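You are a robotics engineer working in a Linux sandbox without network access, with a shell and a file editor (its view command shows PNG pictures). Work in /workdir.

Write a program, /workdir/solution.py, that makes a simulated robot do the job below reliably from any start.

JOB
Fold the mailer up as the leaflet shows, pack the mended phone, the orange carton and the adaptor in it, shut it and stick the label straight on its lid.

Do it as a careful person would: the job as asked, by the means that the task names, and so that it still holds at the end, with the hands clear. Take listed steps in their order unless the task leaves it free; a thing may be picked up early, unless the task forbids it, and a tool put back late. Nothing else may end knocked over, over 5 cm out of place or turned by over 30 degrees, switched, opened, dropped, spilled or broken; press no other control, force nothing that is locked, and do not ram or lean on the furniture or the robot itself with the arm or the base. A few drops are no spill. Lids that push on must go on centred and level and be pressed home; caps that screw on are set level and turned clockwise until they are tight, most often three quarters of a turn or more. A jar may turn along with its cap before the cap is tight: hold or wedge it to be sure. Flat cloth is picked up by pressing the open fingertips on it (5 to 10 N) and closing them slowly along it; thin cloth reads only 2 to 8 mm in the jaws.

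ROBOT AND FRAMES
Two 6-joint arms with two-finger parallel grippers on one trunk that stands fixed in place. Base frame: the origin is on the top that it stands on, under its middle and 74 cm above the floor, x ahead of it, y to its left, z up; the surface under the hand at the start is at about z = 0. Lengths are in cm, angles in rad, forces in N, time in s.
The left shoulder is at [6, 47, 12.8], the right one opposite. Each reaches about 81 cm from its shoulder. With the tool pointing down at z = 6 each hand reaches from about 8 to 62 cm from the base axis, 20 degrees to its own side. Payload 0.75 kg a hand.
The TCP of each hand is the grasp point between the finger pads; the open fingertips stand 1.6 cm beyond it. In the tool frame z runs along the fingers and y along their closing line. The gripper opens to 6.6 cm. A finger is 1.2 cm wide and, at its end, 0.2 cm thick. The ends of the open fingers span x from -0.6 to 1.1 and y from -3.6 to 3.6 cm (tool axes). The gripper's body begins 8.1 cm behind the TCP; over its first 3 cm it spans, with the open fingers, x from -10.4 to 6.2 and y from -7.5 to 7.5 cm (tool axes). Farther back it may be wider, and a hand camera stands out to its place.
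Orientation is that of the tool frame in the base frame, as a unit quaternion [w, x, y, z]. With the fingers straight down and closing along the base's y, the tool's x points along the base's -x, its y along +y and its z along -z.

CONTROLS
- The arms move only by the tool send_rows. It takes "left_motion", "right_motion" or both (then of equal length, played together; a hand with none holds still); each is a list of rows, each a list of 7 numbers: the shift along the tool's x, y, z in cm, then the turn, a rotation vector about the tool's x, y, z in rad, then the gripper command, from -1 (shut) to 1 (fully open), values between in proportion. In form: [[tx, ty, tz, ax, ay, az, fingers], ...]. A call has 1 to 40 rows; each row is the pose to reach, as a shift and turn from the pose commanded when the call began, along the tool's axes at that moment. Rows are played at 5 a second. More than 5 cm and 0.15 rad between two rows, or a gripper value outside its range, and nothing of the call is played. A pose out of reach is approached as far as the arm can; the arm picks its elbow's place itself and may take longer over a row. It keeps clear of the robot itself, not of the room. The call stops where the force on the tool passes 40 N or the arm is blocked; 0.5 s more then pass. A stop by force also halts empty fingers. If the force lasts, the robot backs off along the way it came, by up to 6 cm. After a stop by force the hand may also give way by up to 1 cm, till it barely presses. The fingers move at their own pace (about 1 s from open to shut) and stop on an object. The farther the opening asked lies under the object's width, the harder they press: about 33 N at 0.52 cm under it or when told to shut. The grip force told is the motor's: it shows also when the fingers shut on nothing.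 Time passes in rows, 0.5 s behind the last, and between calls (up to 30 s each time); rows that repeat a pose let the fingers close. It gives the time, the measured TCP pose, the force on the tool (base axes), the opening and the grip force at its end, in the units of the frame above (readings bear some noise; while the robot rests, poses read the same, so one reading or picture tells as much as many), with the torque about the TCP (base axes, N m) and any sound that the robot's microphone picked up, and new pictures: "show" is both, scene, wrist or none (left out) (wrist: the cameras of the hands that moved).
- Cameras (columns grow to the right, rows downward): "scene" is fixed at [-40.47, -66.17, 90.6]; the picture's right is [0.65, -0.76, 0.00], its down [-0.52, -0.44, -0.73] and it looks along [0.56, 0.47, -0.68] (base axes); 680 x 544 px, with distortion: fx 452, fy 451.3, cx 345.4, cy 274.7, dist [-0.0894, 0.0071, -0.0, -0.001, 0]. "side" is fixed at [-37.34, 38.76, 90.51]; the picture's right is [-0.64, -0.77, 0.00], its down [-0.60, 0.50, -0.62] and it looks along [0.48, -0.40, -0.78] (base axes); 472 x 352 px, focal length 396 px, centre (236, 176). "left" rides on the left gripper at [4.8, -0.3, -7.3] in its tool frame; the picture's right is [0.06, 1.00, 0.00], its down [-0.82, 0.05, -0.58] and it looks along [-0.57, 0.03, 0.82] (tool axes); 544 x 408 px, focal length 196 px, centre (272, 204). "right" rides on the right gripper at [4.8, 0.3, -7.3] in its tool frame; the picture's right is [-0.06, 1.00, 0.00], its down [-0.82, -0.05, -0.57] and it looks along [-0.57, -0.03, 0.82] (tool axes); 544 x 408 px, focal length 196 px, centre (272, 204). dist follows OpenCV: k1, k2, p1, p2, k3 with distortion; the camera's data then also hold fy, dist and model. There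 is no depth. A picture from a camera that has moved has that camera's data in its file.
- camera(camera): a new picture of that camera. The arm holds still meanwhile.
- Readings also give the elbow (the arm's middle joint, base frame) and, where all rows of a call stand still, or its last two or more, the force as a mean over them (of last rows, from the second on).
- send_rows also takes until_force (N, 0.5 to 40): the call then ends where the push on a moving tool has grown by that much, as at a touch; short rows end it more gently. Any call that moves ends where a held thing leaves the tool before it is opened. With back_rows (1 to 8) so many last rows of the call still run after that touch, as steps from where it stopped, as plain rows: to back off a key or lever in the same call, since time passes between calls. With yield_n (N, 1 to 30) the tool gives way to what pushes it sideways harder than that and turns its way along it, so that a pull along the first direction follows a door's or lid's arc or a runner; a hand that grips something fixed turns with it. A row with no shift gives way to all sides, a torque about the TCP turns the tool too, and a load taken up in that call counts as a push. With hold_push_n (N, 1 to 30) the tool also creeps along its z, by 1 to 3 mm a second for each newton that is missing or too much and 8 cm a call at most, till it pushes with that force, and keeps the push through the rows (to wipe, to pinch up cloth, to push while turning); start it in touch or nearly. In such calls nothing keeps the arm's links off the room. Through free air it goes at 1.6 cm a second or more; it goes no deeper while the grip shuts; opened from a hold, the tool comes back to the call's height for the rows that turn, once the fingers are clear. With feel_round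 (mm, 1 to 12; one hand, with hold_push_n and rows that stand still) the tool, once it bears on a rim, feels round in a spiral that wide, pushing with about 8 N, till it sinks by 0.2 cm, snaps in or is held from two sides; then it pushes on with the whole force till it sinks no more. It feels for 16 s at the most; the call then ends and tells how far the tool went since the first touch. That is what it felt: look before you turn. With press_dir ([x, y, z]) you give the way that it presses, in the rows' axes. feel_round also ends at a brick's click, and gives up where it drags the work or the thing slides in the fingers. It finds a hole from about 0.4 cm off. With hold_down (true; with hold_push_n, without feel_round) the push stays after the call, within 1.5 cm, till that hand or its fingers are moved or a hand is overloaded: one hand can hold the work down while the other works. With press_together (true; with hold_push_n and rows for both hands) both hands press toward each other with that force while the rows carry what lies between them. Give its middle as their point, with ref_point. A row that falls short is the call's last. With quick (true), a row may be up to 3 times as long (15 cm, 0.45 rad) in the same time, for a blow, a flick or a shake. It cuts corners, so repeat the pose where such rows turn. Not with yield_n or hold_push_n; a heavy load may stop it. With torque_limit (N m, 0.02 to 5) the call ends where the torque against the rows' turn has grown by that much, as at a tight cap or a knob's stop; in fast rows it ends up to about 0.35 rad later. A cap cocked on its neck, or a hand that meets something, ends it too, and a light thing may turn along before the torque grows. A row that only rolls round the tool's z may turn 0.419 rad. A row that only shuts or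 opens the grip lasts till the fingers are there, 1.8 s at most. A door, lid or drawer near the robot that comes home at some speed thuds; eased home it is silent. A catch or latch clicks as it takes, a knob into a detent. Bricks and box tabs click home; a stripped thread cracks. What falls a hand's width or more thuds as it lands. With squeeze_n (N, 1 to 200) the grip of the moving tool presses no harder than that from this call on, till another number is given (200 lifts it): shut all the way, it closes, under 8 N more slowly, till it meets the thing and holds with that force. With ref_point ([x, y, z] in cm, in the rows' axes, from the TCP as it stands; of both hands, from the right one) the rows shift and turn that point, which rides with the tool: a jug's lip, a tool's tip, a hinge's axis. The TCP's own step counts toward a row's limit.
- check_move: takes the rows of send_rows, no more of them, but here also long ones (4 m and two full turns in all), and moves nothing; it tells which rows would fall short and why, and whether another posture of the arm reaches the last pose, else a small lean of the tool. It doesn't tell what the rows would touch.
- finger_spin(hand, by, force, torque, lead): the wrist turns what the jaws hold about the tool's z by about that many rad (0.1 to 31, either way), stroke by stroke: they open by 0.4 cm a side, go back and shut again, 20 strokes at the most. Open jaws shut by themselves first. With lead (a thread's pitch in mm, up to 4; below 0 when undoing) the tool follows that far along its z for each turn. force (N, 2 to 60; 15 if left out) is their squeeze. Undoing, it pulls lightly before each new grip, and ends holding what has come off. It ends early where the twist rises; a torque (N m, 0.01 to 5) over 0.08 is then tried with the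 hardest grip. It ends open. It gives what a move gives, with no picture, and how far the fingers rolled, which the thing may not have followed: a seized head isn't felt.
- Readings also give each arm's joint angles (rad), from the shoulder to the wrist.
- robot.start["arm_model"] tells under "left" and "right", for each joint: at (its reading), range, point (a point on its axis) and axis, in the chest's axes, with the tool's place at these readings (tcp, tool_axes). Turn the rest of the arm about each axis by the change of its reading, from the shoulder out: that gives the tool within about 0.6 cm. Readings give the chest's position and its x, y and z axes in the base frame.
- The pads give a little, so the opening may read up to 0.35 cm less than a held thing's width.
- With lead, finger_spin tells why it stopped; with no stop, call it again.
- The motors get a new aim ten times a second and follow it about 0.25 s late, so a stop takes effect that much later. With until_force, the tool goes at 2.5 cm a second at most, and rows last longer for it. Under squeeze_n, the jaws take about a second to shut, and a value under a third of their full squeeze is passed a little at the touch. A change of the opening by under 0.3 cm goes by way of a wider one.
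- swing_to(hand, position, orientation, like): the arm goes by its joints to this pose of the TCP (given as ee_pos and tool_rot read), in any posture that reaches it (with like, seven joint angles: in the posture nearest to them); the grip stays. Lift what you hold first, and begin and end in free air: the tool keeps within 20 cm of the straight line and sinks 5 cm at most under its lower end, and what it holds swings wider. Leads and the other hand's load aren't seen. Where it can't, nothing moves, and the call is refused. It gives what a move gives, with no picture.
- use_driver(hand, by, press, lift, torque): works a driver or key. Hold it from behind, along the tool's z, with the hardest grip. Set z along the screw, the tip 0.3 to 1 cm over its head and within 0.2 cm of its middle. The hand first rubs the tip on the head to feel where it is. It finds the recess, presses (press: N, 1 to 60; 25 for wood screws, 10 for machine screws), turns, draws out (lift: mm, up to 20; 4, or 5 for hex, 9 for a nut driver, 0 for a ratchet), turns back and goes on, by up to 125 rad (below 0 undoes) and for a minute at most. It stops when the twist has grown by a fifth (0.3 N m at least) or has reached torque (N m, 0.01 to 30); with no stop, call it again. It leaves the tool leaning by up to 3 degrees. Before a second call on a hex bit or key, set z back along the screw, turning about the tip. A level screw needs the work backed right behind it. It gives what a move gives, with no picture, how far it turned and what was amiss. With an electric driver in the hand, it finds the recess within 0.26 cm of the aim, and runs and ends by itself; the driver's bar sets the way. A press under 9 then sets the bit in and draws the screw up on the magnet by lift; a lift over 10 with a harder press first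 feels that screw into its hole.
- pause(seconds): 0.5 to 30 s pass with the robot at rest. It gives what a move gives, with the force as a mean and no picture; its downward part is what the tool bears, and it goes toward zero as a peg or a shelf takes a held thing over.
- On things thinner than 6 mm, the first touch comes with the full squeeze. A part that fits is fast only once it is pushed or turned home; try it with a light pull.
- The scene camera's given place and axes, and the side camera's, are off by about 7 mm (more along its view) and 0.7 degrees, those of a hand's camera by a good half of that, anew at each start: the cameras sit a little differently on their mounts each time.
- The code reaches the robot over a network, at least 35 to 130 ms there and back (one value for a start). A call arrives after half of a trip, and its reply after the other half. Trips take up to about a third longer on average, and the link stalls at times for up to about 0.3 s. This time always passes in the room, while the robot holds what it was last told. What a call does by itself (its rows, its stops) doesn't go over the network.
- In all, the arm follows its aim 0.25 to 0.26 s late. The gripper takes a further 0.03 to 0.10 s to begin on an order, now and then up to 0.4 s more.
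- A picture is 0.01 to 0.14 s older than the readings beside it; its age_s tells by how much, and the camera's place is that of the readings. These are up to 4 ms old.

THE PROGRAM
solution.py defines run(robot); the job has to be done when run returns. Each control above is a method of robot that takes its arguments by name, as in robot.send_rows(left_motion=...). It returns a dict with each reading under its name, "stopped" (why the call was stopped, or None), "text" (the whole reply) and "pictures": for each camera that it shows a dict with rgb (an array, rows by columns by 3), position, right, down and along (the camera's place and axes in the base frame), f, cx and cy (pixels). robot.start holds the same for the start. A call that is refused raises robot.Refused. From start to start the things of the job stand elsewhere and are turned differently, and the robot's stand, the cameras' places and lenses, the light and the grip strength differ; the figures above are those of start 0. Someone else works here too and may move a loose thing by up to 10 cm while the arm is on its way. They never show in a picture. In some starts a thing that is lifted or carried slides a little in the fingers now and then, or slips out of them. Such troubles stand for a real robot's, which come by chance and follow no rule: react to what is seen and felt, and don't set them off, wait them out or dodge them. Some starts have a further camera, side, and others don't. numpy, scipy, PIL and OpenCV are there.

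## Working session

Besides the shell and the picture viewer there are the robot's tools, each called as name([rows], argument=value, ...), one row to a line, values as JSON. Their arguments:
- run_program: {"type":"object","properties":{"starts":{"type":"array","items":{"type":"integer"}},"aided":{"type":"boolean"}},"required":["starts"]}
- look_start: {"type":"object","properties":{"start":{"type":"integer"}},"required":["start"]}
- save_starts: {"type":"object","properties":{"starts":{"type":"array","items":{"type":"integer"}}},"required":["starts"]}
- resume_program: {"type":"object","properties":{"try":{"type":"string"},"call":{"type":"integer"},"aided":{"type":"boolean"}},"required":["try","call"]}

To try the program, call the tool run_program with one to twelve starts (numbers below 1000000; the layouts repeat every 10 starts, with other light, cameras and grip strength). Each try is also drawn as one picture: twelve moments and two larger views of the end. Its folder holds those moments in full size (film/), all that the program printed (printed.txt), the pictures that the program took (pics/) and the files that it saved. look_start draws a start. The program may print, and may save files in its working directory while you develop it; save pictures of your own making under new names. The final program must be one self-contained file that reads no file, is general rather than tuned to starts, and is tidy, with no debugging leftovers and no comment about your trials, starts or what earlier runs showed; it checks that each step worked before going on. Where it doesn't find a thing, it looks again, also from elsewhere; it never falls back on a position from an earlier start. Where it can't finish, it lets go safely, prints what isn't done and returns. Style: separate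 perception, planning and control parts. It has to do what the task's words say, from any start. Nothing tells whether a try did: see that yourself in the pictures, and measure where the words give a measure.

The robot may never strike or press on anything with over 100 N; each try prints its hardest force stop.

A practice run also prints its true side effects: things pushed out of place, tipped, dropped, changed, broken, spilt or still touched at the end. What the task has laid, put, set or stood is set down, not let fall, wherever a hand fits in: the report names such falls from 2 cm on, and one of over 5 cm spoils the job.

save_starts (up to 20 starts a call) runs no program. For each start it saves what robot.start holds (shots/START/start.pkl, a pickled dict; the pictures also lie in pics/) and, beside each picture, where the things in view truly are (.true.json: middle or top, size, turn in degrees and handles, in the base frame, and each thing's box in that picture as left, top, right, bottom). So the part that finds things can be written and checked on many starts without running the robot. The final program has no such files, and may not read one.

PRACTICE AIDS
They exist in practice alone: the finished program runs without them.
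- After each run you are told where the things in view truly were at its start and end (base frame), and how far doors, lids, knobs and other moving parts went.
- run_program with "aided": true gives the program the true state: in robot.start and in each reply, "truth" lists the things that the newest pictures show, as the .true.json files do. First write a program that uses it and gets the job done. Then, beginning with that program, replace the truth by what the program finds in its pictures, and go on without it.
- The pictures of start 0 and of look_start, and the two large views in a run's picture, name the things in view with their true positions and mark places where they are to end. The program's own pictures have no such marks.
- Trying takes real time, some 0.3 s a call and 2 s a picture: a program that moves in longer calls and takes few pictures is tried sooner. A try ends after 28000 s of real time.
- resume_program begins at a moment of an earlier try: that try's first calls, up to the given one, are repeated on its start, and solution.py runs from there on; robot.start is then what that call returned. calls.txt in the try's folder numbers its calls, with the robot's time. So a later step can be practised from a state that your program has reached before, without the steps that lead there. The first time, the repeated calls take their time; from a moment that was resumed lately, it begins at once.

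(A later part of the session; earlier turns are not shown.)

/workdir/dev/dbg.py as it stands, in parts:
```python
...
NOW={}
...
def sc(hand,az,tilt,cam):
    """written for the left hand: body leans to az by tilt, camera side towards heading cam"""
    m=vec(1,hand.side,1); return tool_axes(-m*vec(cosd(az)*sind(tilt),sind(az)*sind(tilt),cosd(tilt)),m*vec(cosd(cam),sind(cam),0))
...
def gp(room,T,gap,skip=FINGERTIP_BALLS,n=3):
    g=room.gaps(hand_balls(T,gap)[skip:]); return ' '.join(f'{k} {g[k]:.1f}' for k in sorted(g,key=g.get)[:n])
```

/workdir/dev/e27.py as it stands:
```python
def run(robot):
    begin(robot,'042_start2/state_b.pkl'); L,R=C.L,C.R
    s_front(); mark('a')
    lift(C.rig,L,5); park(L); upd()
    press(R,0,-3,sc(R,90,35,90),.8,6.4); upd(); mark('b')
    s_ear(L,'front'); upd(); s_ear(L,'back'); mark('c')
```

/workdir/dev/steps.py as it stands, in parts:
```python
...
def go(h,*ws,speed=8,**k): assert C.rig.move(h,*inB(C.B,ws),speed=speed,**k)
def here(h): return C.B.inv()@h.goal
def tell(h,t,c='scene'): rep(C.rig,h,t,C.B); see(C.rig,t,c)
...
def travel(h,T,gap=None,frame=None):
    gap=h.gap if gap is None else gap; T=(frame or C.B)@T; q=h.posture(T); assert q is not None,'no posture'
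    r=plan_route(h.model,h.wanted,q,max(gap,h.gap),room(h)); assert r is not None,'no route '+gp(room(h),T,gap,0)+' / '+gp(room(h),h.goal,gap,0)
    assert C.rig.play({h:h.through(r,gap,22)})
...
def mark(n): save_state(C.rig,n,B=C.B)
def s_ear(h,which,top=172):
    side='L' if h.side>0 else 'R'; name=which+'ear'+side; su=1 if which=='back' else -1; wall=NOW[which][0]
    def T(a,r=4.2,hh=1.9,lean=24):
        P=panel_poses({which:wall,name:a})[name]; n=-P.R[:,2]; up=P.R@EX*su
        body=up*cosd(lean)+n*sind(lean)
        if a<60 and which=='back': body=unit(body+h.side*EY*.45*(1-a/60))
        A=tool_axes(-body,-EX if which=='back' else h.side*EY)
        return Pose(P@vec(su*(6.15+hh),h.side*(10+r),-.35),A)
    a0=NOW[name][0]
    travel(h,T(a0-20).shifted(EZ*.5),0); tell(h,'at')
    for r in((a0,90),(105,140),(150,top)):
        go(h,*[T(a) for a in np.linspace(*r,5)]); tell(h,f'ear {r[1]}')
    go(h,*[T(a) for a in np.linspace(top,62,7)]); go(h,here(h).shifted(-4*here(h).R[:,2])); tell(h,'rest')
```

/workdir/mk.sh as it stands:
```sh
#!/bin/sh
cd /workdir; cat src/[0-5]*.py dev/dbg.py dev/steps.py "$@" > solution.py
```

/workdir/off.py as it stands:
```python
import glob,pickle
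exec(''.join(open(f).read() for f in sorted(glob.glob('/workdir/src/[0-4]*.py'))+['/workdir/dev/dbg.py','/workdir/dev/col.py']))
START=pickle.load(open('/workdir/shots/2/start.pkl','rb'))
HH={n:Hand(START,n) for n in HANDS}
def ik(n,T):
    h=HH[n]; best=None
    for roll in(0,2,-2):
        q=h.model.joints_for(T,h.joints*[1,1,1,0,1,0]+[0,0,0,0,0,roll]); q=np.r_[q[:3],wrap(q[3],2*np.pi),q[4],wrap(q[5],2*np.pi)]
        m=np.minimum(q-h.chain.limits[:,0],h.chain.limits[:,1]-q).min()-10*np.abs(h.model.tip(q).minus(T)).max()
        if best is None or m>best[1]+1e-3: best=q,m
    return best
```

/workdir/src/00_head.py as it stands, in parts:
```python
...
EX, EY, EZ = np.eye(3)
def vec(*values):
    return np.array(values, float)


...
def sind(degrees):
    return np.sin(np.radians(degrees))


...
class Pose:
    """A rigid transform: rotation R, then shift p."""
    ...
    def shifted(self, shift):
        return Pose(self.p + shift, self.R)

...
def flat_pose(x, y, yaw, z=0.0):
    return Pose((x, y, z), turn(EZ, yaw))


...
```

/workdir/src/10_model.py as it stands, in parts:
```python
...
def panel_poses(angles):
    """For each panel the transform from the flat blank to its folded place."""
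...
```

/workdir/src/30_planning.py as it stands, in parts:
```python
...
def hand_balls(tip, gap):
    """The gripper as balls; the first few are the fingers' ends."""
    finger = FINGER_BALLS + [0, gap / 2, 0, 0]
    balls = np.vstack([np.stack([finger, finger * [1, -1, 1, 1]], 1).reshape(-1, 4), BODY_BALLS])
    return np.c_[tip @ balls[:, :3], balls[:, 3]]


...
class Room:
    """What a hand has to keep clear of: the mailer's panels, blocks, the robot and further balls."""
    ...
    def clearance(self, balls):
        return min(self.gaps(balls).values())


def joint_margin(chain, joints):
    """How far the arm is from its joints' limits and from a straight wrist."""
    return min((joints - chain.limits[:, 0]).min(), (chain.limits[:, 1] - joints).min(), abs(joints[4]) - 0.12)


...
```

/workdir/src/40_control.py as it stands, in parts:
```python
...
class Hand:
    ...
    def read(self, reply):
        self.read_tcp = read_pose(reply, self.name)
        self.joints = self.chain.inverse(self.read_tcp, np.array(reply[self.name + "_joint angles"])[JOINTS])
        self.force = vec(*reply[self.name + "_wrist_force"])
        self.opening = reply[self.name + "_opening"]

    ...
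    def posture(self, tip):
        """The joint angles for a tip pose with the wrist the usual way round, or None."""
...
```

```bash
cd /workdir; cat >> off.py <<'EOF'
def best_stances(h,B,ways,azs=range(0,360,20),tilts=(12,22,32,42,52),cams=range(-180,180,30),want=1.8,smooth=.4,skip=8):
    """ways: (label, A->(tip,gap) or None, room in base frame)"""
    cand=[(a,t,c) for a in azs for t in tilts for c in cams]; layers=[]
    for lab,f,room in ways:
        rows=[]
        for c in cand:
            w=f(sc(h,*c))
            if w is None: continue
            cl=room.clearance(hand_balls(B@w[0],w[1])[skip:])
            if cl>-.3: rows.append((cl,c,w))
        rows.sort(key=lambda r:-min(r[0],want+1)); out=[]
        for cl,c,w in rows[:500]:
            q=h.posture(B@w[0])
            if q is not None: out.append((max(0,want-cl)**2+20*max(0,.35-joint_margin(h.chain,q))**2,c,w,q))
        layers.append(out)
    cost=np.array([r[0] for r in layers[0]]); back=[]
    for a,b in zip(layers,layers[1:]):
        D=cost[:,None]+smooth*cdist([r[3] for r in a],[r[3] for r in b])**2; back.append(D.argmin(0)); cost=D.min(0)+[r[0] for r in b]
    k=[cost.argmin()]
    for bk in back[::-1]: k.insert(0,bk[k[0]])
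    for (lab,f,room),l,i in zip(ways,layers,k): r=l[i]; print(lab,r[1],r[3],gp(room,B@r[2][0],r[2][1],skip))
EOF
cat > /tmp/t.py <<'EOF'
exec(open('off.py').read())
B=flat_pose(23,-6,0); R=HH['right']; L=h=HH['left']
H=Pose((0,-5,.3),sc(R,90,35,90))
for which,su in(('front',-1),('back',1)):
  name=which+'earL'; ways=[]
  for a in(-15,20,55,90,120,150,172):
        ang={'front':72,'back':68,name:a,'wingL':8}
        if which=='back': ang['frontearL']=90
        P=panel_poses(ang)[name]
        def f(A,P=P): return (Pose(P@vec(su*(6.15+2.2),h.side*(10+4.2),-.35),A),0) if A[:,2]@P.R[:,2]>sind(19) else None
        ways.append((f'{name} {a}',f,Room({},B,ang,[hand_balls(B@H,6.4)],without=[name])))
  best_stances(h,B,ways)
EOF
python /tmp/t.py
```

```text
frontearL -15 (160, 52, -120) [ 1.79  0.34  2.15 -1.22  0.98 -2.48] robot 1.9 table 2.1 front 4.0
frontearL 20 (160, 42, -90) [ 1.64  0.25  2.14 -1.04  0.84 -2.39] front 3.1 table 3.6 outerL 3.9
frontearL 55 (140, 32, -60) [ 1.44  0.16  2.15 -0.77  0.54 -2.19] front 2.6 outerL 4.5 table 4.8
frontearL 90 (140, 32, -60) [ 1.42  0.21  2.05 -0.72  0.56 -2.27] front 1.9 outerL 4.8 base 5.0
frontearL 120 (120, 22, -30) [ 1.32  0.27  1.89 -0.18  0.62 -2.19] front 1.9 outerL 5.1 base 5.1
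frontearL 150 (60, 12, 0) [ 1.24  0.43  1.6   0.19  0.98 -2.01] front 2.2 robot 4.9 base 5.0
frontearL 172 (20, 22, 0) [ 1.17  0.55  1.45  0.41  1.19 -2.16] front 1.6 robot 4.0 base 4.3
backearL -15 (20, 52, 60) [ 0.68  0.84  1.19  0.74  1.66 -1.32] wingL 1.9 table 2.0 lid 3.1
backearL 20 (40, 52, 90) [ 0.66  0.6   1.62  0.92  1.33 -1.12] wingL 1.7 table 3.0 outerL 3.2
backearL 55 (80, 42, 90) [ 0.84  0.26  2.07  1.12  0.63 -1.56] wingL 2.5 outerL 4.1 topL 4.4
backearL 90 (100, 22, 30) [ 1.08  0.28  1.86  0.19  0.64 -1.7 ] wingL 1.8 frontearL 3.6 back 3.9
backearL 120 (120, 22, 0) [ 1.17  0.33  1.79 -0.08  0.64 -1.89] wingL 2.8 frontearL 3.0 lid 3.9
backearL 150 (140, 22, 0) [ 1.22  0.42  1.66 -0.28  0.74 -1.71] back 3.0 frontearL 3.0 wingL 3.0
backearL 172 (160, 22, 0) [ 1.24  0.52  1.52 -0.38  0.9  -1.67] back 1.8 lid 2.4 wingL 2.8
```

```bash
cd /workdir; python - <<'EOF'
s=open('dev/steps.py').read()
a=s.index("def s_ear(")
s=s[:a]+'''EAR={'front':np.array([(-15,160,52,-90),(20,160,42,-70),(55,140,32,-50),(90,130,30,-40),(120,110,22,-25),(150,60,15,0),(175,20,22,0)]),
     'back':np.array([(-15,20,52,60),(20,40,52,80),(55,75,42,80),(90,100,24,30),(120,120,22,0),(150,140,22,0),(175,160,22,0)])}
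def table(t,x): return [np.interp(x,t[:,0],c) for c in t.T[1:]]
def s_ear(h,which,top=180):
    side='L' if h.side>0 else 'R'; name=which+'ear'+side; su=1 if which=='back' else -1; wall=NOW[which][0]
    def T(a,r=4.2,hh=2.2):
        P=panel_poses({which:wall,name:a})[name]
        return Pose(P@vec(su*(6.15+hh),h.side*(10+r),-.35),sc(h,*table(EAR[which],a)))
    a0=NOW[name][0]
    travel(h,T(a0-20).shifted(EZ*.5),0); tell(h,'at')
    for r in((a0,90),(105,140),(150,165),(170,top)):
        go(h,*[T(a) for a in np.linspace(*r,5)]); tell(h,f'ear {r[1]}',h.name)
    go(h,*[T(a) for a in np.linspace(top,62,7)]); go(h,here(h).shifted(-4*here(h).R[:,2])); tell(h,'rest',h.name)
'''
open('dev/steps.py','w').write(s)
EOF
sed -i 's/press(R,0,-3,/press(R,0,-5,/' dev/e27.py; ./mk.sh dev/e27.py
```

```text
(no output)
```

resume_program(try="042_start2", call=75, aided=true)

```text
start 2: the program ran to its end; ended at 219 s after 49 calls; force stops 0; side effects: send box is still touched; picture: runs/043_start2/film.png
truly, at the start (base frame, cm): mailer middle [19.9, -4.8, 0.2], turned -102.0 degrees; mended phone middle [6.2, 21.9, 0.8], turned -108.0 degrees; mailer inside top [20.3, -4.9, 0.3], turned -102.0 degrees; orange carton middle [6.2, 33.3, 0.8], turned -110.0 degrees; adaptor middle [27.7, 23.9, 1.1], turned -108.0 degrees; label middle [24.0, -46.6, 7.5], turned -78.0 degrees; mailer lid middle [38.7, -8.9, 0.2], turned to -0.0 degrees (shut 90.0, open 0.0); mailer back wall middle [29.4, -6.9, 0.2], turned to -0.0 degrees (shut 90.0, open 0.0); mailer right lid wing middle [36.2, -20.5, 0.2], turned to 0.0 degrees (shut 90.0, open 0.0); mailer right back ear middle [26.6, -19.3, 0.2], turned to 0.0 degrees (shut 90.0, open 0.0); mailer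 tuck flap middle [47.7, -10.9, 0.2], turned to -0.0 degrees (shut 90.0, open 0.0); mailer left lid wing middle [41.3, 2.6, 0.2], turned to 0.0 degrees (shut 90.0, open 0.0); mailer left inner wall middle [24.6, 16.3, 0.2], turned to 0.0 degrees (shut 90.0, open 0.0); mailer right outer wall middle [17.0, -18.4, 0.2], turned to 0.0 degrees (shut 90.0, open 0.0); mailer left back ear middle [32.0, 5.6, 0.2], turned to 0.0 degrees (shut 90.0, open 0.0); mailer left wall top middle [23.7, 12.5, 0.2], turned to 0.0 degrees (shut 90.0, open 0.0)
truly, at the end (base frame, cm): mailer middle [27.0, -7.2, 0.2], turned -90.0 degrees; mended phone middle [6.2, 21.9, 0.8], turned -108.0 degrees; mailer inside top [27.4, -7.2, 0.3], turned -90.0 degrees; orange carton middle [6.2, 33.3, 0.8], turned -110.0 degrees; adaptor middle [27.7, 23.9, 1.1], turned -108.0 degrees; label middle [24.0, -46.6, 7.5], turned -78.0 degrees; mailer left back ear middle [33.2, 2.6, 4.5], turned to 94.2 degrees (shut 90.0, open 0.0); mailer right outer wall middle [26.9, -21.1, 0.2], turned to 0.1 degrees (shut 90.0, open 0.0); mailer left outer wall middle [27.1, 6.7, 0.2], turned to 0.0 degrees (shut 90.0, open 0.0); mailer left wall top middle [27.1, 10.6, 0.2], turned to 0.0 degrees (shut 90.0, open 0.0); mailer back wall middle [35.4, -7.2, 2.9], turned to 50.5 degrees (shut 90.0, open 0.0); mailer front wall middle [19.2, -7.1, 3.3], turned to 63.2 degrees (shut 90.0, open 0.0); mailer left lid wing middle [39.8, 3.2, 11.8], turned to 61.3 degrees (shut 90.0, open 0.0); mailer right back ear middle [35.3, -20.0, 2.8], turned to -1.0 degrees (shut 90.0, open 0.0); mailer right front ear middle [19.2, -19.9, 3.2], turned to -0.4 degrees (shut 90.0, open 0.0); mailer left inner wall middle [27.1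, 14.4, 0.2], turned to 0.0 degrees (shut 90.0, open 0.0)
truly, parts that move: mailer lid turns from 90 (shut) to 0 (open) degrees: -0 at the start, -10.7 to 5.3 on the way, -0.2 at the end; mailer back wall turns from 90 (shut) to 0 (open) degrees: -0 at the start, -0 to 140.1 on the way, 50.5 at the end; mailer right lid wing turns from 90 (shut) to 0 (open) degrees: 0 at the start, 0 to 0.1 on the way, 0.1 at the end; mailer right back ear turns from 90 (shut) to 0 (open) degrees: 0 at the start, -9.9 to 0.1 on the way, -1 at the end; mailer tuck flap turns from 90 (shut) to 0 (open) degrees: -0 at the start, -0.1 to -0 on the way, -0.1 at the end; mailer left lid wing turns from 90 (shut) to 0 (open) degrees: 0 at the start, -2.4 to 113.5 on the way, 61.3 at the end; mailer left inner wall turns from 90 (shut) to 0 (open) degrees: 0 at the start, 0 to 0 on the way, 0 at the end; mailer right outer wall turns from 90 (shut) to 0 (open) degrees: 0 at the start, 0 to 1.3 on the way, 0.1 at the end
F [ 0.8 -0.1  3.1] w 0.0
  == at back=64 backearR=-1 wingL=8? backearL=-1? front=76 | mailer [26.9, -7.3, 0.2] 0.0 tilt 0
ear 90 l goal [-2.63 10.5   3.33] err [-0.03 -0.01  0.09] [ 0.1 -0.5 -0.5] F [-4.   9.4  2.6] w 0.0
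  == ear 90 back=64 backearR=-1 wingL=8? backearL=-1 front=85 frontearL=92 | mailer [26.9, -7.3, 0.2] 0.0 tilt 0
ear 140 l goal [-3.71  7.1   3.05] err [ 0.24 -0.02 -0.01] [ 0.  -0.   0.2] F [-4.6 10.8 -0.2] w 0.0
  == ear 140 back=64 backearR=-1 wingL=8? backearL=-1 front=71 frontearL=134 | mailer [26.9, -7.3, 0.2] 0.0 tilt 0
ear 165 l goal [-5.18  6.07  2.67] err [ 0.35 -0.01  0.05] [-0.4 -0.4  0. ] F [-4.9 11.2  0.5] w 0.0
  == ear 165 back=64 backearR=-1 wingL=8? backearL=-1 front=66 frontearL=154 | mailer [26.9, -7.3, 0.2] 0.0 tilt 0
ear 180 l goal [-6.21  5.8   2.41] err [0.32 0.02 0.06] [-0.2  0.   0.6] F [  8.  -13.   -1.2] w 0.0
  == ear 180 back=64 backearR=-1 wingL=8? backearL=-1 front=63 frontearL=166 | mailer [26.9, -7.3, 0.2] 0.0 tilt 0
rest l goal [-4.89 13.82  6.55] err [ 0.19 -0.1  -0.01] [ 0.1  0.2 -0.1] F [  3.3 -10.4  -4.3] w 0.0
  == rest back=64 backearR=-1 wingL=8? backearL=-1? front=63 frontearL=89 | mailer [26.9, -7.2, 0.2] 0.0 tilt 0
at l goal [ 8.88 13.74  1.78] err [ 0.06 -0.01  0.01] [ 0.1 -0.1 -0.1] F [-16.5  11.1   2. ] w 0.0
  == at back=64 backearR=-1 wingL=8 backearL=-1 front=63 frontearL=89? | mailer [26.9, -7.2, 0.2] 0.0 tilt 0
ear 90 l goal [ 3.31 10.5   3.95] err [ 1.2   0.62 -0.03] [0.2 0.4 2.6] F [-4.5 13.1 -0.6] w 0.0
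  == ear 90 back=77 backearR=-1 wingL=114 backearL=84 front=63 frontearL=89 | mailer [27.0, -7.2, 0.2] 0.0 tilt 0
ear 140 l goal [4.32 7.1  3.47] err [ 0.15 -0.02  0.05] [-0.2  0.   0.5] F [-5.3 13.1  0.3] w 0.0
  == ear 140 back=63 backearR=-1 wingL=88 backearL=142 front=63 frontearL=89 | mailer [27.0, -7.2, 0.2] 0.0 tilt 0
ear 165 l goal [5.68 6.07 2.81] err [0.3  0.1  0.01] [-0.1  0.2  0.8] F [-4.9 12.8  0.8] w 0.0
  == ear 165 back=60 backearR=-1 wingL=108 backearL=167 front=63 frontearL=89 | mailer [27.0, -7.2, 0.2] 0.0 tilt 0
ear 180 l goal [6.65 5.8  2.35] err [-0.02 -0.31  0.1 ] [-0.4 -0.1 -0.2] F [-7.1 13.5  1.3] w 0.0
  == ear 180 back=51 backearR=-1 wingL=61 backearL=172 front=63 frontearL=89 | mailer [27.0, -7.2, 0.2] 0.0 tilt 0
rest l goal [ 4.4  14.86  6.77] err [ 0.05 -0.1  -0.07] [-0.2  0.3  0. ] F [ 7.5 -8.3 -4.4] w 0.0
  == rest back=50 backearR=-1 wingL=61 backearL=94 front=63 frontearL=89? | mailer [27.0, -7.2, 0.2] 0.0 tilt 0
STATE c call 124 clock 218.7 real 330
```

```bash
cd /workdir && ls && wc -l src/*.py dev/*.py
```

```text
an1.py
an2.py
an3.py
an4.py
an5.py
an6.py
an7.py
an8.py
dev
geo.py
lay.py
mk.sh
mont.py
off.py
pics
rect0.py
runs
shots
show_truth.py
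solution.py
src
start0
t1.py
  111 src/00_head.py
  151 src/10_model.py
  247 src/20_vision.py
  154 src/30_planning.py
  166 src/40_control.py
   60 dev/base.py
   46 dev/col.py
  138 dev/dbg.py
   22 dev/e1.py
   14 dev/e10.py
   20 dev/e11.py
   16 dev/e12.py
    4 dev/e13.py
   19 dev/e14.py
   26 dev/e15.py
   27 dev/e16.py
   21 dev/e17.py
   24 dev/e18.py
   15 dev/e19.py
   19 dev/e2.py
   14 dev/e20.py
   15 dev/e21.py
   14 dev/e22.py
   22 dev/e23.py
   25 dev/e24.py
   17 dev/e25.py
    4 dev/e26.py
    6 dev/e27.py
   30 dev/e3.py
   12 dev/e4.py
   14 dev/e5.py
   17 dev/e6.py
   24 dev/e7.py
   29 dev/e8.py
   14 dev/e9.py
   30 dev/kin.py
   56 dev/model.py
   77 dev/steps.py
 1720 total
```

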